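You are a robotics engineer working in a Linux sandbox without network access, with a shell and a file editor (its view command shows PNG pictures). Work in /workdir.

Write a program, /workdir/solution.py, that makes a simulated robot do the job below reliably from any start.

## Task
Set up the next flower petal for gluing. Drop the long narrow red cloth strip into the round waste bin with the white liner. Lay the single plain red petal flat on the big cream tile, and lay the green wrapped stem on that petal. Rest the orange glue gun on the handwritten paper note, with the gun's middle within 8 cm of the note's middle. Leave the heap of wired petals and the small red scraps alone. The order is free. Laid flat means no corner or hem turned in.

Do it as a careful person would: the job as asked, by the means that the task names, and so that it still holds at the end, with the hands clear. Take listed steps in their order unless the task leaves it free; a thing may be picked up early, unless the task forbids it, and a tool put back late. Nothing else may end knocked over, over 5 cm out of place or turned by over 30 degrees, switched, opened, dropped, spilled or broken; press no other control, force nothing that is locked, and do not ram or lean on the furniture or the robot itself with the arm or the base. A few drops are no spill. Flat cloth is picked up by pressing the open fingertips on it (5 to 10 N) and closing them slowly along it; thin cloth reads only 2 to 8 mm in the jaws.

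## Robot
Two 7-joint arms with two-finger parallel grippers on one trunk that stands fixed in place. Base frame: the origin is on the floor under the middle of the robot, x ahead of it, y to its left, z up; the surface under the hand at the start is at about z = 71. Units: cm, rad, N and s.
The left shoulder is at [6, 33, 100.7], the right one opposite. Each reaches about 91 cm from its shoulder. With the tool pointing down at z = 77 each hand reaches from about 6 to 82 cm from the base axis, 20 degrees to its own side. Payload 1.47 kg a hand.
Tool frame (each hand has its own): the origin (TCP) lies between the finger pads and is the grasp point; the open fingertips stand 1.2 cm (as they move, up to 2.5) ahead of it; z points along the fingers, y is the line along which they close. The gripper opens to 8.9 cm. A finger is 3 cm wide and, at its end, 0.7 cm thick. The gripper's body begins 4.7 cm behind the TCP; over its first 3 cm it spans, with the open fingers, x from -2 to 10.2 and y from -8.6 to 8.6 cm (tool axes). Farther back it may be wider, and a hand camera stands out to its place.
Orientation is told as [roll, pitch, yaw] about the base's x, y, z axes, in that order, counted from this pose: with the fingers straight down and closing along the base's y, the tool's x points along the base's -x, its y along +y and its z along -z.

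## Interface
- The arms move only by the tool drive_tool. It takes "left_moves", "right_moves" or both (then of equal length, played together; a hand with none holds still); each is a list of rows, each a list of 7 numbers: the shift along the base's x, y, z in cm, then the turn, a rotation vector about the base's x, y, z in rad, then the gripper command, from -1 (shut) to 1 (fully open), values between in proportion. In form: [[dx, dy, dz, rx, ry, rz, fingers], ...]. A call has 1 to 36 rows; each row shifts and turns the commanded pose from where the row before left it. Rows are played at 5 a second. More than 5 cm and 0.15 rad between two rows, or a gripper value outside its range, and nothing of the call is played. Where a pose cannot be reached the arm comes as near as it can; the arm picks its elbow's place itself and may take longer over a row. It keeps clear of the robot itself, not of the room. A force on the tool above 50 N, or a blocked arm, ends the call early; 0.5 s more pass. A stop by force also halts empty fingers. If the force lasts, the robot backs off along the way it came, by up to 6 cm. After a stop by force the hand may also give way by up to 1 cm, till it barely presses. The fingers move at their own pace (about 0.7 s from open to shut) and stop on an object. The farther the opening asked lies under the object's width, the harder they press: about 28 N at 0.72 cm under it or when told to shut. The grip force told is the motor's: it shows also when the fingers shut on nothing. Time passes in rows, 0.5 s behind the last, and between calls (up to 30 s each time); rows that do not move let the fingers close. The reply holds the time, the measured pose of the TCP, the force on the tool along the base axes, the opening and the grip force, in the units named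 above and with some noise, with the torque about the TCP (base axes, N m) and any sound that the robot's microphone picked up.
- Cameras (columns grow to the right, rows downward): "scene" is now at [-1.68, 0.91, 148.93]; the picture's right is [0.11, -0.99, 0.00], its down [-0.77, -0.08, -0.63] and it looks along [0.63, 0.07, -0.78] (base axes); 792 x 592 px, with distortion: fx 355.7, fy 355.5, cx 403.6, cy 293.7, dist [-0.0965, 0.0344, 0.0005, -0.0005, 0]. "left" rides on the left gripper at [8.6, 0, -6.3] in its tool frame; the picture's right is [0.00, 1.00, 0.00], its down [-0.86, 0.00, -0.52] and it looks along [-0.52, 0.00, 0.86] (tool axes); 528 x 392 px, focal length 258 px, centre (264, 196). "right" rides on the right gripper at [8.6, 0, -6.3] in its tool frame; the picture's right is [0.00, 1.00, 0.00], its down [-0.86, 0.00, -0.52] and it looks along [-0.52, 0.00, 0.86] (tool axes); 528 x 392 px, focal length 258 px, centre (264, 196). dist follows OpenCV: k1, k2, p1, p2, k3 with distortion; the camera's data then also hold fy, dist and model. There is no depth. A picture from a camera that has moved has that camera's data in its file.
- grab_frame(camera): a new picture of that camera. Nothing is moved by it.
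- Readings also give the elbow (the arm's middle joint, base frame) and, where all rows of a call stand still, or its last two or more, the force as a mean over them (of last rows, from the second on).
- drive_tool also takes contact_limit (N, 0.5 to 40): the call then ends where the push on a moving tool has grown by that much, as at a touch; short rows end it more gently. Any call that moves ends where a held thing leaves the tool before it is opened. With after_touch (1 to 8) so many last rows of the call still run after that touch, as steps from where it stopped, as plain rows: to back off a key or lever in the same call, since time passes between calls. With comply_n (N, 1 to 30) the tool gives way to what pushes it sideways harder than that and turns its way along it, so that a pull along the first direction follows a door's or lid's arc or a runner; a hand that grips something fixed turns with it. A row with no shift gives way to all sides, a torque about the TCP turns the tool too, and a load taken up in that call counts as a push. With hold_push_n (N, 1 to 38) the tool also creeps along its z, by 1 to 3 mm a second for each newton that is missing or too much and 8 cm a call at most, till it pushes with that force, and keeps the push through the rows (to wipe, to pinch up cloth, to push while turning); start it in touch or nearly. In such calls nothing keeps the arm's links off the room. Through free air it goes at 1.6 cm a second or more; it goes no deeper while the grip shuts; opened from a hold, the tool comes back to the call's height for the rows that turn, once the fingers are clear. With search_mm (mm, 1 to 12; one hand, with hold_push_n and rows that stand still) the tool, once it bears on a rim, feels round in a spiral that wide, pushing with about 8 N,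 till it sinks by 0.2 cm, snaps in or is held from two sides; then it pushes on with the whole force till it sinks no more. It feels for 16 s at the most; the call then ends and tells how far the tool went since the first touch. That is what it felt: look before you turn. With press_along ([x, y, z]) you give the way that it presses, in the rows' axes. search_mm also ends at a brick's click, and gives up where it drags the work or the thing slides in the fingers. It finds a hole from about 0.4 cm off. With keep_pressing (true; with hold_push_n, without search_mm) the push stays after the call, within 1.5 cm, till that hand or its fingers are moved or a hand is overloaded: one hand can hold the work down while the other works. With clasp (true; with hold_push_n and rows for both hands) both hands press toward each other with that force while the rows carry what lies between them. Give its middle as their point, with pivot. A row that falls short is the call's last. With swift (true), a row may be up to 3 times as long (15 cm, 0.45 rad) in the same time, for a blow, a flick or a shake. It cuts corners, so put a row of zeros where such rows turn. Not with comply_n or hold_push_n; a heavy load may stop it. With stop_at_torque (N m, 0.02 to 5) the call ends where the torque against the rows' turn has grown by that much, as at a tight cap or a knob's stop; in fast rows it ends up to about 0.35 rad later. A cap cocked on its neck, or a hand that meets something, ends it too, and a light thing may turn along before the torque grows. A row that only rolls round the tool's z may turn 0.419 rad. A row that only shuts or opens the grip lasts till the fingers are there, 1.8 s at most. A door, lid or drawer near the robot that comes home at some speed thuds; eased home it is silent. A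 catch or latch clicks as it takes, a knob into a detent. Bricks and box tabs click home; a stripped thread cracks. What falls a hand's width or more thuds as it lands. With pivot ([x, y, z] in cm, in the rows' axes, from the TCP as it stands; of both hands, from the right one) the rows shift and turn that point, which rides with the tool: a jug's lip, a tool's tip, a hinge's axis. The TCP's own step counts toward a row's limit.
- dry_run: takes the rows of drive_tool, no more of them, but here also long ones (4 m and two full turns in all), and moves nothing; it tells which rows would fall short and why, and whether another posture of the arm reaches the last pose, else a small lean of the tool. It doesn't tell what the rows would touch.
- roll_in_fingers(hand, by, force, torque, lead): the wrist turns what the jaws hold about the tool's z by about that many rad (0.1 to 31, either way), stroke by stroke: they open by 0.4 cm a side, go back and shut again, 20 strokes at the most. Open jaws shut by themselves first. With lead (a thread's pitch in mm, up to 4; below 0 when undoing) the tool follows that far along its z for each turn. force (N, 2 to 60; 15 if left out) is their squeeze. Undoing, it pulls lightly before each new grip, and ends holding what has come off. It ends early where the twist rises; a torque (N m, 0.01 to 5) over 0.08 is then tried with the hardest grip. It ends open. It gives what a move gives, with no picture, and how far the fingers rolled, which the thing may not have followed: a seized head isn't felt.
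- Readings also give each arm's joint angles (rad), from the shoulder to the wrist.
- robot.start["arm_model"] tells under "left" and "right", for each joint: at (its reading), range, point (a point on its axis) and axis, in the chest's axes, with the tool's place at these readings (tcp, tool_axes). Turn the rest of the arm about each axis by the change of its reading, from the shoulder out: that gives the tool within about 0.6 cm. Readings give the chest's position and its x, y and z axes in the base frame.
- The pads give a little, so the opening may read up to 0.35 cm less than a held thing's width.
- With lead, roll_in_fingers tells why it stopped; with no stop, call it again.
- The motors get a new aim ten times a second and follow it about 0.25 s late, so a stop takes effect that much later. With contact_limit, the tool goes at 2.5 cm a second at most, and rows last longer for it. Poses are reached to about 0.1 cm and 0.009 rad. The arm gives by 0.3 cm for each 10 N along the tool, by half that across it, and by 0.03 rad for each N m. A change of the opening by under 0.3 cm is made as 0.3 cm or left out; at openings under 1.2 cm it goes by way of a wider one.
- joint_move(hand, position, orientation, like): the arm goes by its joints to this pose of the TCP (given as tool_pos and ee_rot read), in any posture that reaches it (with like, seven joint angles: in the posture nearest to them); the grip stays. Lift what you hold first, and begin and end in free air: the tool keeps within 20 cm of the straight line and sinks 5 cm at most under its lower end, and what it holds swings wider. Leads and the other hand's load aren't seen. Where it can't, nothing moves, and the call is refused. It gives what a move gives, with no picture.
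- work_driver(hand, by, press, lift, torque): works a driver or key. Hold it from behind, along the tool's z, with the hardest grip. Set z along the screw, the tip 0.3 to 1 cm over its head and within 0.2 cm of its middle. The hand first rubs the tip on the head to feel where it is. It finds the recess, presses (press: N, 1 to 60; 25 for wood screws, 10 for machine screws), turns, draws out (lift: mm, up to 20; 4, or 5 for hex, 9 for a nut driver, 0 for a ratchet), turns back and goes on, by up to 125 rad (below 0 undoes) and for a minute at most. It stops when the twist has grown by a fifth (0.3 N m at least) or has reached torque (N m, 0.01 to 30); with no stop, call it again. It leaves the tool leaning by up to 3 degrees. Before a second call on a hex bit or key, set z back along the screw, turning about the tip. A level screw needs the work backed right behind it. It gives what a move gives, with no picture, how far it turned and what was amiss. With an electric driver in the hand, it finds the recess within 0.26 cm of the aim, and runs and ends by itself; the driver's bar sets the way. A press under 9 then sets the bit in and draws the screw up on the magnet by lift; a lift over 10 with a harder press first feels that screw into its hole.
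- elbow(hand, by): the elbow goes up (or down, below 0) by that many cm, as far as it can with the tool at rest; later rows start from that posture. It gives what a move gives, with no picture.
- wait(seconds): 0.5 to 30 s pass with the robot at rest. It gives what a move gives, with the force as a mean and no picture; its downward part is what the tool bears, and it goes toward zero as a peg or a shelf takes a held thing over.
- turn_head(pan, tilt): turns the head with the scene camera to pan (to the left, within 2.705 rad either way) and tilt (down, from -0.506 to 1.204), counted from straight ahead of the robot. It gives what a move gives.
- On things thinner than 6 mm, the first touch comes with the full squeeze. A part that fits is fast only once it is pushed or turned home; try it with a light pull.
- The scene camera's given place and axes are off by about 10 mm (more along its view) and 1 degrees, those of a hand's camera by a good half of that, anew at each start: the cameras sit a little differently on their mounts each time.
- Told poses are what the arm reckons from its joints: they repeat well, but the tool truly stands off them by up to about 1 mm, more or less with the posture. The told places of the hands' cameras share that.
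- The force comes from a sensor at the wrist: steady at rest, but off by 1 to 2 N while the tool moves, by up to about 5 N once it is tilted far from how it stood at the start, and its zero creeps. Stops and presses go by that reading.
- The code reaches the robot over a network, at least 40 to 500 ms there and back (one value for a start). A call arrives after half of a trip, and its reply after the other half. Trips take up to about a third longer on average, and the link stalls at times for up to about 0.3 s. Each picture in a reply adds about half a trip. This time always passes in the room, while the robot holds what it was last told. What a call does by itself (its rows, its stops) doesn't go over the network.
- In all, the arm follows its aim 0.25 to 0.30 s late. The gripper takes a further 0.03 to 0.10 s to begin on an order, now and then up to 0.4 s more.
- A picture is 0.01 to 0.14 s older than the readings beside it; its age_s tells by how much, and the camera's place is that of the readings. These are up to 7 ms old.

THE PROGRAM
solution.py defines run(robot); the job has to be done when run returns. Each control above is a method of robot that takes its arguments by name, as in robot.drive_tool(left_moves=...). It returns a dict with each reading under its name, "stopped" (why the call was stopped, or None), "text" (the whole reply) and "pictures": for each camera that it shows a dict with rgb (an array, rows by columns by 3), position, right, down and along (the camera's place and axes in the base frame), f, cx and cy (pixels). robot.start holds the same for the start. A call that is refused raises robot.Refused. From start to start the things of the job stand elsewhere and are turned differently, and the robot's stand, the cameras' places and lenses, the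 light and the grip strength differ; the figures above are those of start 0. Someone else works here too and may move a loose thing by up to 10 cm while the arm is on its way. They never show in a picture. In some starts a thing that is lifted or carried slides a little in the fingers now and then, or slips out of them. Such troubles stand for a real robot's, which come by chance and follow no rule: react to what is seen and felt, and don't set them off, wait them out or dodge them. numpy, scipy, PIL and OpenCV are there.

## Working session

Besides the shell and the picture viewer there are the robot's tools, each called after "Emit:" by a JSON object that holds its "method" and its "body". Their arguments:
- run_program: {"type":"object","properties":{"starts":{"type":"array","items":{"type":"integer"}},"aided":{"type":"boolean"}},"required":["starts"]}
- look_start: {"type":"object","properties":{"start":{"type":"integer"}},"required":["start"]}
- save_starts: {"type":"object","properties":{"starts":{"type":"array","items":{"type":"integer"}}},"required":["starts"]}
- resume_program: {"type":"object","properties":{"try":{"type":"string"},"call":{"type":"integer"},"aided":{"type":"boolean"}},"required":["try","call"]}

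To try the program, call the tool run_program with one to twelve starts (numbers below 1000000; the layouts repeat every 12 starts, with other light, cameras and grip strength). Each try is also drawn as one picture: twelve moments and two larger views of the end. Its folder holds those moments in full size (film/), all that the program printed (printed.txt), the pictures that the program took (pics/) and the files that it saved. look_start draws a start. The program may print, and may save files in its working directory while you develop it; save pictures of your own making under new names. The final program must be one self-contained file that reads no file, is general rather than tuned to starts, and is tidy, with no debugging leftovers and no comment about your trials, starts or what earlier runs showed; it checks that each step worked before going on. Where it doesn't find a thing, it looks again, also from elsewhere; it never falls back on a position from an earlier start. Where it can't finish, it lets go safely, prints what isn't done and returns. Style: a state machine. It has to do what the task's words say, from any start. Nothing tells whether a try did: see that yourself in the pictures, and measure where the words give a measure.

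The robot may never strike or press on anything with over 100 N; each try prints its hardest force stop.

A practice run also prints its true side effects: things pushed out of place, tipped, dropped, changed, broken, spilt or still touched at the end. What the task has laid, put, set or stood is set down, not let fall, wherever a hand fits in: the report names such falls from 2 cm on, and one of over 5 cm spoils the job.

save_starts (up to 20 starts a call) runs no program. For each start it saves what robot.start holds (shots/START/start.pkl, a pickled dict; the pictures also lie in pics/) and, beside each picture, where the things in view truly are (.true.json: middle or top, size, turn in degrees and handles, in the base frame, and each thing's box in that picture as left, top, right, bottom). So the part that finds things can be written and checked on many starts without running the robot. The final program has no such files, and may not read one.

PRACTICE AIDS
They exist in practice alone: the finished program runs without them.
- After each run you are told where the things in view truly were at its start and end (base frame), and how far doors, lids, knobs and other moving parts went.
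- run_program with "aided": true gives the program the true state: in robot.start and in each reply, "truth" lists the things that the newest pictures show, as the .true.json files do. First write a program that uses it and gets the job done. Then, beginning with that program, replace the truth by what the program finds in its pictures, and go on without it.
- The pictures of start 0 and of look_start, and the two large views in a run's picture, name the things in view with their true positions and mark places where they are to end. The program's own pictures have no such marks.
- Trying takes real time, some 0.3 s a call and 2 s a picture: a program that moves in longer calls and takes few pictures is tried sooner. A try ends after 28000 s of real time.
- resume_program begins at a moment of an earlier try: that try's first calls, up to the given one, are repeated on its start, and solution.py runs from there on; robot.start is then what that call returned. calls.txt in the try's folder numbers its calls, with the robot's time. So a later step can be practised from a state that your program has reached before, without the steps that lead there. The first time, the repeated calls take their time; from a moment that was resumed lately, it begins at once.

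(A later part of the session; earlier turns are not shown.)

```bash
cd /workdir && ls runs | tail -10 && grep -n locate runs/025_start6/log.txt | head -40
```

```text
023_start26
023_start27
023_start28
023_start29
024_start1
024_start3
024_start4
024_start6
025_start6
025_start9
1:[  4   6.1] locate True []
2:[  6  11.6] locate True []
3:[  8  13.3] locate True []
4:[ 11  18.6] locate False ['gun=[45.2, -10.3] -16 m0.75 err[0.2, 0.8]', 'stem=[38.2, 9.6] 26 m0.84 err[-0.1, 0.8]']
5:[ 14  25.1] locate False ['gun=[45.2, -10.3] -16 m0.75 err[0.2, 0.8]', 'stem=[38.2, 9.6] 26 m0.84 err[-0.1, 0.8]']
30:[ 53 106.4] locate True []
31:[ 55 108.8] locate True []
32:[ 57 110.6] locate True []
33:[ 60 116.0] locate False ['gun=[44.9, -11.2] -17 m0.75 err[-0.1, -0.1]', 'stem=[38.0, 8.8] 26 m0.84 err[-0.3, -0.0]']
34:[ 63 122.3] locate False ['gun=[44.9, -11.2] -17 m0.75 err[-0.1, -0.1]', 'stem=[38.0, 8.8] 26 m0.84 err[-0.3, -0.0]']
55:[ 86 176.2] locate True []
56:[ 88 178.5] locate True []
57:[ 90 180.3] locate True []
58:[ 93 185.6] locate False ['gun=[45.0, -11.1] -17 m0.75 err[-0.0, -0.0]', 'bin=[40.8, -27.1] 9 m0.69 err[-30.4, 2.1]']
70:[112 227.9] locate True []
71:[114 230.3] locate True []
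72:[116 232.1] locate True []
73:[119 237.4] locate False ['gun=[45.0, -11.1] -17 m0.76 err[-0.0, -0.0]', 'bin=[40.9, -27.0] 9 m0.67 err[-30.3, 2.2]']
75:[124 242.3] locate True []
76:[126 244.7] locate True []
77:[128 246.5] locate True []
78:[131 251.8] locate False ['gun=[45.0, -11.1] -17 m0.76 err[-0.0, -0.0]', 'bin=[40.9, -27.0] 12 m0.67 err[-30.3, 2.2]']
80:[136 256.7] locate True []
81:[138 259.0] locate True []
82:[140 260.8] locate True []
83:[143 266.2] locate False ['gun=[45.0, -11.1] -17 m0.76 err[-0.0, -0.0]', 'bin=[40.9, -27.0] 9 m0.67 err[-30.3, 2.2]']
85:[148 270.9] locate True []
86:[150 273.4] locate True []
87:[152 275.1] locate True []
88:[155 280.4] locate False ['gun=[45.0, -11.1] -17 m0.76 err[-0.0, -0.0]', 'bin=[40.8, -27.0] 5 m0.67 err[-30.4, 2.2]']
90:[160 285.3] locate True []
91:[162 287.7] locate True []
92:[164 289.4] locate True []
93:[167 294.9] locate False ['gun=[45.0, -11.1] -16 m0.76 err[-0.0, -0.0]', 'bin=[40.9, -27.0] 9 m0.67 err[-30.3, 2.2]']
95:[172 299.6] locate True []
96:[174 302.0] locate True []
97:[176 303.8] locate True []
98:[179 309.2] locate False ['gun=[45.0, -11.1] -16 m0.76 err[-0.0, -0.0]', 'bin=[40.8, -27.1] 9 m0.69 err[-30.4, 2.1]']
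100:[184 314.0] locate True []
101:[186 316.4] locate True []
```

```bash
cd /workdir && cat src/a_head.py src/b_see.py
```

```text
"""Set up the next flower petal for gluing.

A state machine surveys the bench with the head camera, picks the first step that is
not done, aims with a hand camera, does the step, checks it and surveys again.
The order is strip, petal, stem, glue gun. Units are cm, rad and N, in the base frame.
"""
import itertools
from collections import Counter, namedtuple

import cv2
import numpy as np
from scipy import ndimage, optimize
from scipy.spatial.transform import Rotation

# The robot.
SHOULDER = np.array([6.0, 33.0])    # the left one; the right one is opposite
UPRIGHT_REACH = 70.0                # from a shoulder, with the fingers straight down
LEANING_REACH = 84.0
NEAREST_REACH = 24.0
PLATFORM_X = 16.0                   # front edge of the plate that the arms stand on
FULL_OPENING = 8.88
FINGER_WIDTH = 3.0
TIP_CLEARANCE = 0.5                 # over the surface, when a rigid thing is taken
GAPS = {"strip": (0.06, 1.0), "petal": (0.06, 1.0), "stem": (1.5, 2.2), "gun": (2.4, 3.7)}
PARKED_JOINTS = [-0.1, -0.4, 0.0, 2.27, 0.0, 1.26, -1.68]

# The bench.
BENCH_CORNERS = (14, -62), (108, 62)
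TABLE_Z = 71.0
TILE_Z = 72.7
CLEAR_Z = 88.0                      # a hand at this height is clear of everything
TILE_SIDE = 40.0
BIN_RADIUS = 10.6
LINER_RADIUS = 9.3
BIN_MOUTH_RADIUS = 7.5

# The things, each in its own axes about its middle.
NOTE_SIZE = (19.8, 15.1)
STEM_LENGTH = 19.5
STEM_WIDTH = 2.1
STEM_AXIS = [(x, 0.0) for x in np.linspace(-0.5, 0.5, 11) * STEM_LENGTH]
PETAL_OUTLINE = [                   # x runs to the scalloped edge
    (0.3, -8.4), (-2.9, -7.3), (-9.0, -3.3), (-9.2, 0.9), (-7.5, 3.5), (-4.4, 6.4),
    (-1.2, 8.1), (1.7, 8.6), (2.9, 8.3), (4.3, 6.9), (7.8, 4.6), (8.3, 3.4),
    (8.3, 0.0), (7.4, -1.6), (8.1, -3.7), (6.4, -4.9), (5.6, -6.7), (3.5, -8.0)]
PETAL_GRIP = (3.5, 0.0)
GUN_OUTLINE = [                     # the orange shell; x runs along the barrel to the nozzle
    (-5.8, 4.0), (-5.3, 4.45), (-3.3, 4.45), (-2.75, 4.0), (-2.7, -0.8), (-2.1, -2.2),
    (0.5, -2.7), (3.7, -3.6), (3.7, -5.1), (0.5, -5.7), (-6.2, -5.7), (-6.2, -3.1),
    (-5.45, -1.7)]
GUN_STICK = [(x, -4.25) for x in np.linspace(-23.3, -6.2, 12)]
GUN_GRIP = (-4.3, 3.3)              # low on the handle, away from the trigger and the switch
GUN_THICKNESS = 2.6
HANDLE_WIDTH = 3.0

STEPS = {
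    "strip": "drop the strip into the bin",
    "petal": "lay the petal flat on the tile",
    "stem": "lay the stem on the petal",
    "gun": "rest the glue gun on the note",
}
ATTEMPTS_PER_STEP = 8
MOST_SETBACKS = 25


class Setback(Exception):
    """Something went wrong that a fresh look and another attempt may mend."""


# ---------------------------------------------------------------- geometry

def heading(angle):
    return np.array([np.cos(angle), np.sin(angle)])


def bearing(vector):
    return float(np.arctan2(vector[1], vector[0]))


def turned(points, angle):
    cos, sin = np.cos(angle), np.sin(angle)
    return np.asarray(points, float) @ np.array([[cos, sin], [-sin, cos]])


def wrapped(angle, period=2 * np.pi):
    return (angle + period / 2) % period - period / 2


def distance(a, b):
    return np.linalg.norm(np.subtract(a, b), axis=-1)


def rectangle(length, width):
    return np.array([(-1, -1), (1, -1), (1, 1), (-1, 1)]) * (length / 2, width / 2)


def circle(radius, count):
    return radius * heading(np.arange(count) * 2 * np.pi / count).T


class Place(namedtuple("Place", "xy turn match", defaults=(1.0,))):
    """Where a thing lies, and how well it matched there."""

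    def to_base(self, points):
        return self.xy + turned(points, self.turn)

    def to_own(self, points):
        return turned(np.subtract(points, self.xy), -self.turn)


# ---------------------------------------------------------------- seeing

def project(picture, points):
    """Columns and rows at which a picture shows points; those behind it fall outside."""
    offset = points - picture["position"]
    depth = np.maximum(offset @ picture["along"], 0.1)
    x = np.clip(offset @ picture["right"] / depth, -4, 4)
    y = np.clip(offset @ picture["down"] / depth, -4, 4)
    if picture.get("dist") is not None:
        k1, k2, p1, p2, k3 = picture["dist"]
        r2 = x * x + y * y
        radial = 1 + r2 * (k1 + r2 * (k2 + r2 * k3))
        x, y = (x * radial + 2 * p1 * x * y + p2 * (r2 + 2 * x * x),
                y * radial + p1 * (r2 + 2 * y * y) + 2 * p2 * x * y)
    return picture["cx"] + picture["f"] * x, picture["cy"] + picture.get("fy", picture["f"]) * y


def white_balanced(rgb):
    """The picture smoothed a little, and with its greyish parts made truly grey."""
    image = cv2.GaussianBlur(np.asarray(rgb, np.float32), (0, 0), 0.6)
    sample = image[::3, ::3].reshape(-1, 3)
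    top = sample.max(axis=1)
    greyish = sample[(top > 40) & (top < 245) & (sample.min(axis=1) > 0.75 * top)]
    if len(greyish) > 200:
        image /= np.median(greyish / greyish.mean(axis=1, keepdims=True), axis=0)
    return image


class TopView:
    """A picture redrawn as a map of the plane at height z, with masks for the colours."""

    def __init__(self, picture, low, high, z, scale):
        self.picture, self.low, self.high, self.z, self.scale = picture, low, high, z, scale
        x, y = np.meshgrid(*(np.arange(a, b, 1 / scale) for a, b in zip(low, high)))
        self.grid = np.dstack([x, y])
        maps = [m.astype(np.float32) for m in project(picture, np.dstack([x, y, z + 0 * x]))]
        visible = picture.get("visible", np.ones(picture["rgb"].shape[:2], np.float32))
        self.seen = cv2.remap(visible, *maps, cv2.INTER_LINEAR) > 0.99
        self.rgb = cv2.remap(white_balanced(picture["rgb"]), *maps, cv2.INTER_LINEAR,
                             borderMode=cv2.BORDER_REPLICATE)
        r, g, b = np.moveaxis(self.rgb + 4, 2, 0)
        least, most = self.rgb.min(axis=2) + 4, self.rgb.max(axis=2) + 4
        white = np.percentile(least[self.seen], 98) if self.seen.any() else 255
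        hue = (g - b) / np.maximum(r - b, 1)    # 0 for red, 1 for yellow
        self.red = self.seen & (g < 0.55 * r) & (hue < 0.14) & (r > 50)
        self.orange = self.seen & (b < 0.66 * r) & (hue > 0.18) & (hue < 0.48) & (r > 80)
        self.green = self.seen & (g > 0.97 * r) & (g < 1.35 * r) & (b < 0.85 * g) & (g > 35)
        self.coloured = self.seen & (least < 0.76 * most)
        self.pale = self.seen & ~self.coloured & (least > 0.58 * white)
        blend = self.coloured & ~self.red & self.grown(self.red, 0.8)
        self.green |= blend & self.grown(self.green, 0.6)       # red bleeds into its neighbours

    def renewed(self, picture):
        """The same map drawn from another picture."""
        return TopView(picture, self.low, self.high, self.z, self.scale)

    def raised(self, height):
        """The same picture drawn as a map of a higher plane."""
        return TopView(self.picture, self.low, self.high, self.z + height, self.scale)

    def disc(self, radius):
        size = 2 * int(round(radius * self.scale)) + 1
        return cv2.getStructuringElement(cv2.MORPH_ELLIPSE, (size, size))

    def grown(self, mask, radius):
        return cv2.dilate(mask.astype(np.uint8), self.disc(radius)) > 0

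    def closed(self, mask, radius):
        return ~self.grown(~self.grown(mask, radius), radius)

    def opened(self, mask, radius):
        return ~self.closed(~mask, radius)

    def area(self, mask):
        return mask.sum() / self.scale ** 2

    def depth_in(self, mask):
        """How far each point lies inside a mask."""
        return cv2.distanceTransform(mask.astype(np.uint8), cv2.DIST_L2, 5) / self.scale

    def polygon(self, corners):
        pixels = np.round((corners - self.low) * self.scale).astype(np.int32)
        return cv2.fillPoly(np.zeros(self.seen.shape, np.uint8), [pixels], 1) > 0

    def sample(self, layer, points):
        """The values of a layer of this map at points of the base frame."""
        pixels = (np.asarray(points) - self.low) * self.scale
        return ndimage.map_coordinates(np.asarray(layer, np.float32),
                                       [pixels[..., 1], pixels[..., 0]], order=1)

    def cord(self):
        """Thin grey lines that are darker than what lies on both sides of them."""
        grey = cv2.GaussianBlur(self.rgb.max(axis=2), (0, 0), 0.12 * self.scale)
        beside = cv2.morphologyEx(grey, cv2.MORPH_CLOSE, self.disc(0.8))
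        return self.seen & (grey < 0.75 * beside - 3)


class Shape:
    """An outline that is sought as a band of one colour with other colours around it."""

    SEARCH_SCALE = 4

    def __init__(self, outline, band, period, step):
        self.outline = np.array(outline, float)
        self.turns = np.arange(0, period - 1e-6, step)
        self.radius = int(np.ceil(distance(self.outline, 0).max() + band))
        axis = np.arange(-self.radius, self.radius, 0.25) + 0.125
        points = np.dstack(np.meshgrid(axis, axis)).reshape(-1, 2)
        contour = self.outline.astype(np.float32)
        depth = np.array([cv2.pointPolygonTest(contour, tuple(p), True) for p in points])
        near = np.abs(depth) < band
        inside = depth[near] > 0
        self.points = points[near]
        self.weights = np.where(inside, 0.5 / inside.sum(), -0.5 / (~inside).sum())

    def kernel(self, turn):
        half = self.radius * self.SEARCH_SCALE
        pixels = np.round(turned(self.points, turn) * self.SEARCH_SCALE).astype(int) + half
        kernel = np.zeros((2 * half + 1, 2 * half + 1), np.float32)
        np.add.at(kernel, (pixels[:, 1], pixels[:, 0]), self.weights)
        return kernel

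    def search(self, view, evidence):
        """The best [x, y, turn] on a coarse grid."""
        stride = view.scale // self.SEARCH_SCALE
        coarse = evidence[::stride, ::stride]
        found = []
        for turn in self.turns:
            scores = cv2.filter2D(coarse, -1, self.kernel(turn), borderType=cv2.BORDER_CONSTANT)
            _, score, _, pixel = cv2.minMaxLoc(scores)
            found.append((score, *(view.low + np.array(pixel) / self.SEARCH_SCALE), turn))
        return np.array(max(found)[1:])

    def fit(self, view, mask, least_match, unknown=False):
        """The best place for the outline on a mask, or None; unknown parts count neither way."""
        known = view.seen & ~np.asarray(unknown)
        sharp = np.float32(known * (2.0 * mask - 1))
        soft = cv2.GaussianBlur(sharp, (0, 0), 0.2 * view.scale)

        def points_at(pose):
            return pose[:2] + turned(self.points, pose[2])

        first = self.search(view, soft)
        simplex = first + np.vstack([np.zeros(3), np.diag([0.4, 0.4, 0.04])])
        pose = optimize.minimize(lambda p: -self.weights @ view.sample(soft, points_at(p)), first,
                                 method="Nelder-Mead",
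                                 options={"initial_simplex": simplex, "xatol": 0.003}).x
        known_share = np.abs(self.weights) @ view.sample(known, points_at(pose))
        match = self.weights @ view.sample(sharp, points_at(pose)) / max(known_share, 0.4)
        return Place(pose[:2], wrapped(pose[2]), match) if match >= least_match else None


GUN = Shape(GUN_OUTLINE, 1.2, 2 * np.pi, 0.12)
PETAL = Shape(PETAL_OUTLINE, 1.2, 2 * np.pi, 0.15)
STEM = Shape(rectangle(STEM_LENGTH, STEM_WIDTH), 1.0, np.pi, 0.07)
NOTE = Shape(rectangle(*NOTE_SIZE), 1.8, np.pi, 0.1)
TILE = Shape(rectangle(TILE_SIDE, TILE_SIDE), 3.5, np.pi / 2, 0.08)
LINER = Shape(circle(LINER_RADIUS, 24), 2.5, 0.1, 0.1)

Patch = namedtuple("Patch", "mask points area length breadth width")


def patches(view, mask):
    """The larger patches of a mask, bridged where a cord might cross them."""
    labels, count = ndimage.label(view.grown(mask, 0.5))
    for label in range(1, count + 1):
        own = mask & (labels == label)
        if view.area(own) > 7:
            points = view.grid[own]
            breadth, length = sorted(cv2.minAreaRect(points.astype(np.float32))[1])
            width = 2 * view.depth_in(view.closed(own, 0.5)).max()
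            yield Patch(own, points, view.area(own), length, breadth, width)


def find_gun(view):
    return GUN.fit(view, ndimage.binary_fill_holes(view.closed(view.orange, 0.3)), 0.55)


def find_stem(view):
    return STEM.fit(view, view.green, 0.52, unknown=view.cord() & ~view.green)


def find_tile(view):
    return TILE.fit(view, view.pale, 0.5, unknown=view.red | view.green)


def find_bin(view):
    """The bin: a pale disc that, unlike the note, has no corners."""
    return LINER.fit(view, view.closed(view.opened(view.pale, 0.15), 1.2), 0.6)


def find_note(view):
    paper = view.opened(view.closed(view.pale, 0.4), 0.7)
    return NOTE.fit(view, paper, 0.58, unknown=view.grown(view.orange, 0.8))


def find_petal(view, ignored):
    """The plain petal, flat or not: a broad red patch; a larger one has to show its outline."""
    stem = view.grown(view.green, 0.5)
    red = (view.red | stem & view.closed(view.red, 2.5)) & ~ignored
    places = [PETAL.fit(view, patch.mask, 0.2 if patch.area < 260 else 0.65, stem | ignored)
              for patch in patches(view, red) if patch.area > 70 and patch.width > 5]
    return max(filter(None, places), key=lambda place: place.match, default=None)


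def find_whole_strip(view, mask):
    """The patch of a strip that lies stretched out, as no cluster of scraps does."""
    slim = [patch for patch in patches(view, mask)
            if 13 < patch.length < 22 and patch.breadth < 4 and patch.width < 2.1]
    return min(slim, key=lambda patch: patch.area / patch.length ** 2, default=None)


def narrow_patches(view, mask):
    """Patches that could be the strip, also when it is bent or folded."""
    return [p for p in patches(view, mask) if p.area < 36 and p.length > 5.5 and p.width < 4]


def grip_on_strip(patch, shoulder):
    """A place on the strip a little way in from its nearer end, turned along the strip."""
    ranges = distance(patch.points, shoulder)
    end = patch.points[ranges.argmin()]
    off_mark = np.abs(distance(patch.points, end) - min(3.8, patch.length / 2))
    seed = patch.points[(off_mark + 0.01 * ranges).argmin()]
    around = patch.points[distance(patch.points, seed) < 2.5]
    middle = around.mean(axis=0)
    return Place(middle, bearing(np.linalg.svd(around - middle, full_matrices=False)[2][0]))


def changed_share(before, after, colour, middle):
    """The share of a coloured thing near a point that is not where it was."""
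    common = before.seen & after.seen & (distance(before.grid, middle) < 11)
    if colour != "green":
        common &= ~after.grown(after.green, 0.8)
    old, new = getattr(before, colour), getattr(after, colour)
    changed = (old & ~after.grown(new, 0.9)) | (new & ~before.grown(old, 0.9))
    return before.area(changed & common) / max(before.area(old & common), 4.0)


def petal_fault(view, petal):
    """What is amiss with the way the petal lies on the tile, or None."""
    outline = view.polygon(petal.to_base(PETAL.outline))
    free = view.seen & ~view.grown(view.green, 1.0)
    if view.area(free & ~view.red & (view.depth_in(outline) > 0.8)) > 1.5:
        return "the petal does not lie flat"
    outside = view.depth_in(~(outline | view.red & view.grown(outline, 1.0)))
    margin = free & (outside > 0.4) & (outside < 1.0)
    on_wood, on_tile = view.area(margin & view.coloured), view.area(margin & view.pale)
    if on_wood > 0.1 * view.area(margin) or on_tile < 0.3 * view.area(margin):
        return "the petal is not wholly on the tile"
    return None
```

```bash
cd /workdir && cat src/c_arm.py
```

```text
# ---------------------------------------------------------------- moving

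def fingertip_lead(opening):
    """How far the fingertips stand ahead of the TCP."""
    return np.sqrt(5.5 ** 2 - (opening / 2 - 0.894) ** 2) - 3.0


def attitude(yaw, lean):
    """The hand's turn from pointing down; it leans about the line along which it closes."""
    return Rotation.from_euler("xyz", [0, lean, yaw])


def grip_command(opening):
    return float(np.clip(2 * opening / FULL_OPENING - 1, -1, 1))


class Arm:
    """One arm with its gripper and camera."""

    def __init__(self, robot, side):
        self.robot, self.side = robot, side
        self.sign = 1 if side == "left" else -1
        self.shoulder = SHOULDER * (1, self.sign)
        self.reply = robot.start
        self.yaw = self.reading("ee_rot")[2]    # counted on through whole turns
        self.opening = FULL_OPENING
        self.camera_shift = np.zeros(3)         # where the camera truly sits, in the hand's axes
        self.taken_at = None                    # position, yaw, lean and gap as its load was taken
        self.parked = False

    def reading(self, name):
        return np.array(self.reply[f"{self.side}_{name}"], float)

    @property
    def position(self):
        return self.reading("tool_pos")

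    @property
    def lean(self):
        return self.reading("ee_rot")[1]

    @property
    def gap(self):
        return float(self.reading("finger_gap"))

    def range_to(self, xy):
        return distance(xy, self.shoulder)

    def middle_yaw(self, xy):
        """The middle of the wrist's range there, with the camera on the far side."""
        return bearing(xy - self.shoulder) + self.sign * np.pi

    def yaw_across(self, xy, direction):
        """The handiest yaw at which the fingers close across a direction."""
        return self.middle_yaw(xy) + wrapped(direction - self.middle_yaw(xy), np.pi)

    def stance(self, place, reach=UPRIGHT_REACH):
        """Yaw and lean for closing across a place's turn, as nearly as the arm reaches it."""
        yaw, middle = self.yaw_across(place.xy, place.turn), self.middle_yaw(place.xy)
        beyond = self.range_to(place.xy) - reach
        if beyond <= 0:
            return yaw, 0.0
        return middle + np.clip(yaw - middle, -0.2, 0.2), min((beyond + 2) / 22, 0.8)

    def play(self, rows, **options):
        """Play rows; tells why they were stopped, if they were."""
        self.parked = False
        for first in range(0, len(rows), 20):
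            moves = [[float(value) for value in row] for row in rows[first:first + 20]]
            self.reply = self.robot.drive_tool(**{f"{self.side}_moves": moves}, **options)
            self.yaw += wrapped(self.reading("ee_rot")[2] - self.yaw)
            if self.reply["stopped"]:
                return self.reply["stopped"]
        return None

    def rows_to(self, goal, yaw, lean, pace):
        shift = np.asarray(goal) - self.position
        swing = np.hypot(yaw - self.yaw, lean - self.lean)
        count = int(np.ceil(max(np.linalg.norm(shift) / pace, swing / min(0.13, pace / 22), 1)))
        poses = [Rotation.from_euler("xyz", self.reading("ee_rot"))]
        poses += [attitude(*angles) for angles
                  in np.linspace((self.yaw, self.lean), (yaw, lean), count + 1)[1:]]
        return [[*shift / count, *(after * before.inv()).as_rotvec(), grip_command(self.opening)]
                for before, after in zip(poses, poses[1:])]

    def move(self, goal, yaw=None, lean=None, pace=4.0, **options):
        """Go straight to a pose, pace cm to a row; anything short of it is a setback."""
        yaw = self.yaw if yaw is None else yaw
        lean = self.lean if lean is None else lean
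        stopped = self.play(self.rows_to(goal, yaw, lean, pace), **options)
        if stopped or distance(self.position, goal) > 1.2 or abs(self.yaw - yaw) > 0.1:
            raise Setback(f"the {self.side} hand did not arrive ({stopped or 'out of reach'})")

    def rise_to(self, z, pace=2.0):
        """Go up; at full stretch the hand has to draw in as it does."""
        xy, climb = self.position[:2], z - self.position[2]
        stretch = self.range_to(xy) - UPRIGHT_REACH - 20 * self.lean
        if climb > 0.5:
            inward = np.clip(stretch + 1, 0, climb / 4) * heading(self.middle_yaw(xy))
            self.move([*xy + inward, z], pace=pace)

    def feel_down_to(self, z, pace=0.15):
        """Sink until something is touched; tells whether it was."""
        rows = self.rows_to([*self.position[:2], z], self.yaw, self.lean, 4.0)
        row = np.sum(rows, axis=0)
        count = int(np.ceil(abs(row[2]) / pace)) + 1
        return bool(self.play([[*row[:6] / count, rows[0][6]]] * count, contact_limit=3))

    def work_fingers(self, openings, push=None):
        """Take the fingers through some openings, if need be pressing down meanwhile."""
        options = {"hold_push_n": push, "press_along": [0, 0, -1]} if push else {}
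        self.opening = openings[-1]
        self.play([[0] * 6 + [grip_command(opening)] for opening in openings], **options)

    def park(self):
        """Wait high up at the side, out of the head camera's way."""
        if self.parked:
            return
        goal, yaw = [42.0, 37.0 * self.sign, 102.0], self.sign * np.pi / 2
        try:
            self.reply = self.robot.joint_move(hand=self.side, position=goal,
                                               orientation=[0, 0, yaw], like=PARKED_JOINTS)
            self.yaw = yaw
        except self.robot.Refused:
            self.move(goal, yaw, 0.0)
        self.parked = True

    def point_at(self, xy, z, yaw, lean=0.0, back=17.5):
        """Stand back from a point along the fingers, so that the camera has it well in view."""
        self.move([*xy, z] + attitude(yaw, lean).apply([0, 0, back]), yaw, lean)

    def picture(self):
        """A picture of the hand camera, with its place corrected and the fingers marked."""
        picture = dict(self.robot.grab_frame(camera=self.side)["pictures"][self.side])
        hand = Rotation.from_euler("xyz", self.reading("ee_rot"))
        picture["visible"] = np.ones(picture["rgb"].shape[:2], np.float32)
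        for side in (1, -1):
            box = itertools.product((-2.2, 2.2), (side * (self.gap / 2 - 0.6), side * 9.0),
                                    (4.0, -fingertip_lead(self.gap) - 0.5))
            pixels = np.column_stack(project(picture, self.position + hand.apply(list(box))))
            cv2.fillConvexPoly(picture["visible"], cv2.convexHull(pixels.astype(np.int32)), 0)
        picture["position"] = picture["position"] + hand.apply(self.camera_shift)
        return picture

    def look(self, xy, z, radius=23):
        return TopView(self.picture(), xy - radius, xy + radius, z, 8)

    def note_grasp(self):
        self.taken_at = self.position, self.yaw, self.lean, self.gap

    def check_load(self, name):
        least, most = GAPS[name]
        if not least < self.gap < most:
            raise Setback(f"the fingers do not hold the {name} alone (gap {self.gap} cm)")

    def pinch(self, xy, z, yaw, lean):
        """Press the open fingertips on cloth and close them slowly along it."""
        edge = FINGER_WIDTH / 2 if lean else 0.0
        goal = [*xy, z] - attitude(yaw, lean).apply([edge, 0, -fingertip_lead(self.opening)])
        self.move(goal + (0, 0, 1.2), yaw, lean, pace=1.0, contact_limit=8)
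        if not self.feel_down_to(goal[2] - 2.5):
            raise Setback("the fingers felt no surface under the cloth")
        self.work_fingers([self.opening] * 6, push=7)
        self.work_fingers([*np.arange(self.opening - 0.4, 1.1, -0.4), 0, 0, 0], push=7)
        self.note_grasp()

    def stroke_outward(self, xy, z, opening):
        """Press the fingertips on cloth and open them along it."""
        self.opening = opening
        self.move([*xy, z + 5.0], pace=1.5)
        if self.feel_down_to(z + 1.5):
            self.work_fingers([opening] * 5, push=6)
            self.work_fingers(opening + np.arange(0.4, 5.0, 0.4), push=6)
        self.rise_to(z + 5.0, pace=1.0)

    def grasp(self, xy, z, width):
        """Take a rigid thing off a surface at height z or under, with the tips just clear of it."""
        lead = fingertip_lead(width) + TIP_CLEARANCE
        self.move([*xy, z + lead + 3.0], pace=1.0, contact_limit=6)
        if self.feel_down_to(TABLE_Z + lead, pace=0.3):
            if self.position[2] - fingertip_lead(self.opening) > z + 1.0:
                raise Setback("the fingers came down on something")
            self.move(self.position + (0, 0, TIP_CLEARANCE), pace=0.5)
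        self.work_fingers([width + 0.9, width + 0.4, 0, 0])
        self.note_grasp()

    def shed_cord(self, end):
        """Lift a rod and tip it steeply, so that a cord that lies over one end slides off."""
        xy, z = self.position[:2], self.position[2] + 1.1 * distance(end, self.position[:2])
        lean = 1.15 * np.sign((end - xy) @ heading(self.yaw))
        self.move([*xy, z], lean=lean, pace=1.5, contact_limit=12)
        self.move([*xy, z + 3.0], pace=1.0)
        self.move([*xy, z - 3.0], lean=0.0, pace=2.5)

    def slide_sheet(self, start, end):
        """Press the fingertips on a sheet on the table and take it along; turns are yaws."""
        z = TABLE_Z + fingertip_lead(self.opening)
        self.move([*start.xy, z + 3.5], start.turn, 0.0, pace=1.5, contact_limit=6)
        if not self.feel_down_to(z - 1.0, pace=0.3) or self.position[2] > z + 0.4:
            raise Setback("the fingers did not come down on bare paper")
        self.work_fingers([self.opening] * 5, push=9)
        rows = self.rows_to([*end.xy, self.position[2]], end.turn, 0.0, 0.6)
        if self.play(rows, hold_push_n=9):
            raise Setback("the fingers could not slide the sheet")
        self.opening += 0.6                     # or the sheet counts as a load that is lost
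        self.play(self.rows_to(self.position + (0, 0, 1.5), self.yaw, 0.0, 0.5))
        self.rise_to(z + 5.0, pace=1.0)

    def set_down(self, lowest):
        """Lower the load until it bears, and only then let go."""
        self.feel_down_to(lowest)
        if self.gap < 1.2:      # opening under a light push smooths the pinched fold out
            self.work_fingers([0] * 5, push=4)
            self.work_fingers(np.arange(1.3, 4.5, 0.4), push=4)
        else:
            self.work_fingers([self.gap + step for step in (0.4, 0.8, 1.4, 2.0, 2.0)])
        self.taken_at = None
        self.rise_to(self.position[2] + 3.0, pace=1.0)

    def put_back(self):
        """Return any load to where it was taken, and lift the open hand clear."""
        if self.taken_at is not None:
            (x, y, z), yaw, lean, gap = self.taken_at
            if self.gap > max(0.06, gap - 0.9):
                self.move([x, y, max(self.position[2], z)], yaw, lean, pace=1.5, contact_limit=15)
                self.set_down(z - 1.0)
        self.taken_at = None
        if self.opening < 3.0:
            self.work_fingers([3.0] * 3)
        self.rise_to(CLEAR_Z)
```

```bash
cd /workdir && cat src/d_job.py | head -330
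```

```text
# ---------------------------------------------------------------- planning

FINDERS = {"bin": find_bin, "note": find_note, "gun": find_gun,
           "tile": find_tile, "petal": find_petal, "stem": find_stem}
NEEDS = {"strip": ("strip", "bin"), "petal": ("petal", "tile"),
         "stem": ("stem", "petal", "tile"), "gun": ("gun", "note")}


def find_near(view, name, near):
    """A thing that a close view shows not far from where it is expected, or None."""
    if name == "petal":                         # the heap is as red, but lies farther off
        place = find_petal(view, distance(view.grid, near) > 14)
    else:
        place = FINDERS[name](view)
    return place if place and distance(place.xy, near) < 12 else None


def height_error(view, find, most):
    """How much lower than told a camera sits, judged by the size of a thing that it shows."""
    places = {height: find(view.raised(height)) for height in np.linspace(-most, most, 9)}
    matches = {height: place.match for height, place in places.items()
               if place and place.match > 0.8}
    return max(matches, key=matches.get, default=0.0)


def tile_margin(tile, points):
    """How far points lie inside the tile's edge."""
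    return TILE_SIDE / 2 - np.abs(tile.to_own(points)).max(axis=-1)


def has_strayed(note, home, most_shift=3.0, most_turn=0.3):
    return (distance(note.xy, home.xy) > most_shift
            or abs(wrapped(note.turn - home.turn, np.pi)) > most_turn)


def carried_along(thing, support, goal):
    """Where a thing comes to lie when the sheet under it is slid to a goal."""
    turn = wrapped(goal.turn - support.turn, np.pi)
    return Place(goal.xy + turned(thing.xy - support.xy, turn), thing.turn + turn)


def slack_turn(gun, xy):
    """The gun's turn at another place that leaves its cord untwisted.

    The stiff cord comes from behind the bench and turns the gun back if it is set down in
    another way than by a swing about the plug.
    """
    plug = np.array([BENCH_CORNERS[1][0], 0.0])
    return gun.turn + wrapped(bearing(xy - plug) - bearing(gun.xy - plug))


def awkwardness(arm, gun, rest, room):
    """What speaks against a place for the gun: twist, tight room and the arm's reach."""
    twist = rest.turn - slack_turn(gun, rest.xy)
    parts = np.vstack([GUN_OUTLINE, GUN_STICK])
    nearest_x = np.array([Place(rest.xy, rest.turn - share * twist).to_base(parts)[:, 0].min()
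                          for share in (0.0, 0.5, 1.0)])
    stretch = arm.range_to(rest.to_base(GUN_GRIP))
    return (8 * abs(twist) + np.maximum(0, PLATFORM_X + 3.5 - nearest_x).sum()
            + 2 * max(0, 2 - room(rest.to_base(parts)).min())
            + 5 * max(0, NEAREST_REACH - stretch, stretch - UPRIGHT_REACH))


def plan_gun(arm, gun, note, home, room):
    """A place for the gun on the note that is also good once a strayed note is home again."""
    options = []
    for offset in np.vstack([(0, 0), circle(2.0, 8), circle(3.5, 16), circle(5.0, 16)]):
        xy = note.xy + offset
        for twist in np.radians(np.arange(-60, 61, 5)):
            rest = Place(xy, slack_turn(gun, xy) + twist)
            cost = 0.12 * offset @ offset + 0.3 * distance(xy, gun.xy)
            cost += awkwardness(arm, gun, rest, room)
            if has_strayed(note, home):
                cost += 0.5 * awkwardness(arm, gun, carried_along(rest, note, home), room)
            options.append((cost, rest))
    return min(options, key=lambda option: option[0])[1]


def plan_return(arm, gun, note, home, room):
    """Where to slide the note: home or nearly, and so that the gun on it lies well."""
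    def cost(goal):
        return (0.6 * distance(goal.xy, home.xy) ** 2 + 60 * (goal.turn - home.turn) ** 2
                + awkwardness(arm, gun, carried_along(gun, note, goal), room))

    offsets = np.vstack([(0, 0), circle(1.0, 8), circle(2.0, 12)])
    return min((Place(home.xy + offset, home.turn + turn) for offset in offsets
                for turn in np.linspace(-0.15, 0.15, 7)), key=cost)


def plan_press(arm, view, gun, note, goal):
    """A place and an opening at which both fingertips find bare paper, wide apart by the gun."""
    covered = view.opened(~view.pale, 0.15) | view.polygon(gun.to_base(GUN_STICK))
    bare = view.depth_in(view.polygon(note.to_base(NOTE.outline)) & ~view.grown(covered, 0.6))
    axes = [np.arange(-side / 2, side / 2, 0.5) for side in NOTE_SIZE]
    spots = note.to_base(list(itertools.product(*axes)))
    ends = goal.xy + turned(spots - note.xy, wrapped(goal.turn - note.turn, np.pi))
    spots = spots[np.minimum(arm.range_to(spots), arm.range_to(ends)) > NEAREST_REACH]
    options = []
    for turn, opening in itertools.product(np.arange(0, np.pi, 0.2), (2.0, 4.0, 6.0, 8.0)):
        tips = turned([*rectangle(FINGER_WIDTH, opening + 0.7), *rectangle(0, opening + 0.7)], turn)
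        margins = view.sample(bare, spots[:, None] + tips).min(axis=1)
        merits = opening + 3 * np.minimum(margins, 1.5) - distance(spots, gun.xy)
        options += [(merit, Place(spot, turn), opening)
                    for spot, margin, merit in zip(spots, margins, merits) if margin > 0.5]
    if not options:
        raise Setback("there is no bare paper to press on")
    return max(options, key=lambda option: option[0])[1:]


def plan_petal(arm, tile, room):
    """The place in reach that leaves the petal the most room on the tile."""
    axis = np.arange(-10, 10.1, 0.5)
    spots = tile.to_base(list(itertools.product(axis, axis)))
    clearance = np.minimum(tile_margin(tile, spots), room(spots))
    beyond = np.maximum(arm.range_to(spots) - (UPRIGHT_REACH - 0.5), 0)
    xy = spots[(np.minimum(clearance, 14) - 5 * beyond - 0.02 * arm.range_to(spots)).argmax()]
    outward = bearing(xy - arm.shoulder)
    for swing in (0.0, 0.8, 1.2, 1.6):
        place = Place(xy, outward + swing)
        if arm.range_to(place.to_base(PETAL_GRIP)) <= UPRIGHT_REACH:
            break
    return place


def best_grip(view, blocked, opening, options, misses):
    """Of (grip, cost) options, the one with the most room for the fingers as they close.

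    Places where a grip has come up wrong before are shunned.
    """
    clearance = np.minimum(view.depth_in(~blocked), 2.0)
    sweep = list(itertools.product(np.linspace(-1, 1, 5) * FINGER_WIDTH / 2,
                                   np.linspace(-1, 1, 13) * (opening / 2 + 0.7)))

    def merit(option):
        grip, cost = option
        room = view.sample(clearance, grip.to_base(sweep))
        return room.min() + room.mean() - cost - sum(distance(grip.xy, xy) < 2.5 for xy in misses)

    return max(options, key=merit)[0]


def plan_petal_grip(arm, view, petal, misses):
    """Where to pinch the petal: on bare cloth, and best a little toward its scalloped edge."""
    spots = petal.to_base(list(itertools.product(np.arange(-3.5, 4.6), np.arange(-4, 4.1))))
    costs = (0.3 * distance(spots, petal.to_base(PETAL_GRIP))
             + np.maximum(arm.range_to(spots) - UPRIGHT_REACH - 1, 0) / 2)
    options = [(Place(spot, petal.turn), cost) for spot, cost in zip(spots, costs)]
    return best_grip(view, ~view.red, arm.opening, options, misses)


def plan_stem_grip(arm, view, stem, misses):
    """Where to take the stem clear of the cord, and the end that the cord lies over, if any."""
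    along, across = np.moveaxis(stem.to_own(view.grid), 2, 0)
    shadow = np.abs(np.abs(across) - 1.3) < 0.6     # along its sides, and much like the cord
    cord = view.cord() & ~shadow
    crossings = along[cord & (np.abs(across) < 0.4) & (np.abs(along) < STEM_LENGTH / 2 - 0.6)]
    spots = np.arange(-6.5, 6.6, 0.5)
    costs = 0.15 * np.abs(spots)
    if crossings.size:
        first, last = crossings.min(), crossings.max()
        costs += 0.5 * np.maximum(0, 6 - np.maximum(first - spots, spots - last))
    options = [(Place(stem.to_base((x, 0)), stem.turn), cost) for x, cost in zip(spots, costs)]
    grip = best_grip(view, cord, arm.opening, options, misses)
    if crossings.size == 0:
        return grip, None
    side = np.sign(crossings.mean() - stem.to_own(grip.xy)[0])
    return grip, stem.to_base((side * STEM_LENGTH / 2, 0))


def plan_release(arm, stem, hand, goal):
    """Where the hand that holds the stem lets go, to leave it on a goal either way round."""
    options = []
    for turn in goal.turn + np.array([0, np.pi]):
        spot = Place(goal.xy, turn).to_base(stem.to_own(hand.xy))
        middle = arm.middle_yaw(spot)
        swing = wrapped(hand.turn + turn - stem.turn - middle)
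        beyond = max(arm.range_to(spot) - UPRIGHT_REACH, 0)
        cost = 2 * beyond + abs(swing) + 10 * (abs(swing) > 2.8)
        options.append((cost, Place(spot + beyond * heading(middle), middle + swing)))
    return min(options, key=lambda option: option[0])[1]


def plan_stem_aside(view, tile):
    """A free place for the stem on the table in front of the tile."""
    clearance = view.depth_in(~(view.coloured | view.pale | view.cord()))
    spots = tile.xy + list(itertools.product(np.arange(-46, -33, 2), np.arange(-20, 13, 2)))
    places = [Place(spot, turn) for spot in spots for turn in (0.0, np.pi / 2)]
    return max(places, key=lambda place: view.sample(clearance, place.to_base(STEM_AXIS)).min())


# ---------------------------------------------------------------- the job

class Job:
    """The state machine. Each state is a method that returns the next one."""

    def __init__(self, robot):
        self.robot = robot
        self.left, self.right = Arm(robot, "left"), Arm(robot, "right")
        self.done = set()
        self.attempts = Counter()
        self.setbacks = 0
        self.head_error = None      # how much lower than told the head camera seems to sit
        self.overview = None        # the head camera's last map of the bench
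        self.places = {}            # where that survey found the things
        self.clutter = None         # the heap and the scraps, on that map
        self.misses = []            # where the last grips came up wrong
        self.strip_let_go = False
        self.note_home = None       # where the note lay before the gun was first moved
        self.goal = None            # where the thing in hand is to go
        self.goal_view = None       # how that place looked beforehand
        self.release = None         # where, and at what yaw, the hand is to let go of it

    def run(self):
        state = self.survey
        while state is not None:
            try:
                state = state()
            except (Setback, self.robot.Refused) as trouble:
                print(f"Setback in {state.__name__}: {trouble}")
                self.setbacks += 1
                state = self.recover if self.setbacks <= MOST_SETBACKS else self.finish

    # ------------------------------------------------------------ looking

    def head_view(self, pan):
        self.robot.turn_head(pan=pan, tilt=0.95)
        picture = self.robot.grab_frame(camera="scene")["pictures"]["scene"]
        view = TopView(picture, *BENCH_CORNERS, TABLE_Z + 1.0, 4)
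        if self.head_error is None:     # part of it is tilt, which tells less on near things
            self.head_error = 0.7 * height_error(view, find_tile, 7.0)
        return view.raised(self.head_error)

    def other_views(self):
        """The bench as it looks from elsewhere."""
        yield self.head_view(0.4)
        yield self.head_view(-0.4)
        for arm in (self.left, self.right):
            xy = np.array([52.0, 15.0 * arm.sign])
            arm.point_at(xy, TABLE_Z, arm.middle_yaw(xy), 0.2, back=36.0)
            picture = arm.picture()
            arm.park()
            yield TopView(picture, *BENCH_CORNERS, TABLE_Z + 1.0, 4)

    def find_strip(self, view, clutter):
        """Where to take the strip: it is known by its shape, or as red that is out of place."""
        red = view.red
        if "bin" in self.places:
            red = red & (distance(view.grid, self.places["bin"].xy) > BIN_MOUTH_RADIUS)
        patch = find_whole_strip(view, red)
        if patch is None and clutter.any():
            patch = max(narrow_patches(view, red & ~clutter), key=lambda p: p.area, default=None)
        return patch and grip_on_strip(patch, self.right.shoulder)

    def locate(self, view, names, clutter=None):
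        clutter = np.zeros_like(view.seen) if clutter is None else clutter
        finders = {**FINDERS, "strip": lambda view: self.find_strip(view, clutter),
                   "petal": lambda view: find_petal(view, clutter)}
        for name in names:
            place = finders[name](view)
            if place is not None:
                self.places[name] = place

    def note_clutter(self):
        """Remember the red cloth that is neither the strip nor the petal."""
        view = self.overview
        strip = find_whole_strip(view, view.red)
        if self.clutter is None and strip and "petal" in self.places:
            petal = view.polygon(self.places["petal"].to_base(PETAL.outline))
            self.clutter = view.grown(view.red & ~strip.mask & ~view.grown(petal, 1.5), 1.0)

    def surface_z(self, xy):
        tile = self.places.get("tile")
        return TILE_Z if tile and tile_margin(tile, xy) > -4 else TABLE_Z

    def identify(self, view, name, near):
        place = find_near(view, name, near)
        if place is None:
            raise Setback(f"the {name} is not where it was")
        return place

    def sight(self, arm, name, near, z, yaw, lean=0.0):
        """Find a thing with a hand camera; returns its place and the view."""
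        arm.point_at(near, z, yaw, lean)
        view = arm.look(near, z)
        return self.identify(view, name, near), view

    def aim(self, arm, name, near, z):
        """Find a thing from straight above, and look again if it lies off to one side."""
        for _ in range(2):
            yaw, lean = arm.stance(Place(near, bearing(near - arm.shoulder)), UPRIGHT_REACH - 3)
            place, view = self.sight(arm, name, near, z, yaw, lean)
            if distance(place.xy, near) < 3.5:
                break
            near = place.xy
        return place, view

    def aim_twice(self, arm, name, near, z):
        """Find a thing from opposite sides, which also tells where the camera truly sits."""
        yaw = arm.middle_yaw(near) - arm.sign * np.pi / 2
        rough, view = self.sight(arm, name, near, z, yaw)
        arm.camera_shift[2] -= height_error(view, lambda v: find_near(v, name, rough.xy), 2.0)
        first, _ = self.sight(arm, name, rough.xy, z, yaw)
        second, view = self.sight(arm, name, first.xy, z, yaw + arm.sign * np.pi)
        error = turned((second.xy - first.xy) / 2, -arm.yaw)
        if distance(arm.camera_shift[:2], error) > 1.8:
            raise Setback(f"the {name} moved between two looks")
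        arm.camera_shift[:2] -= error
        shifted = view.picture["position"] + (*(first.xy - second.xy) / 2, 0)
        view = view.renewed({**view.picture, "position": shifted})
        return second._replace(xy=(first.xy + second.xy) / 2), view

    def confirm(self, arm, name, colour, xy, before):
        """From close by, make sure that a thing still lies as it did in an earlier view."""
        most = 0.12 if name == "gun" else 0.25      # the gun's switch leaves little play
        if changed_share(before, before.renewed(arm.picture()), colour, xy) > most:
            raise Setback(f"the {name} has moved")

    def room_around(self, blocked, name, place):
        """The clearance at points, from the overview brought into line with a closer look."""
        clearance = self.overview.depth_in(~blocked)
        shift = self.places[name].xy - place.xy
        return lambda points: self.overview.sample(clearance, points + shift)

    # ------------------------------------------------------------ choosing

    def survey(self):
        self.left.park()
        self.right.park()
        self.overview = self.head_view(0.0)
        self.places = {}
```

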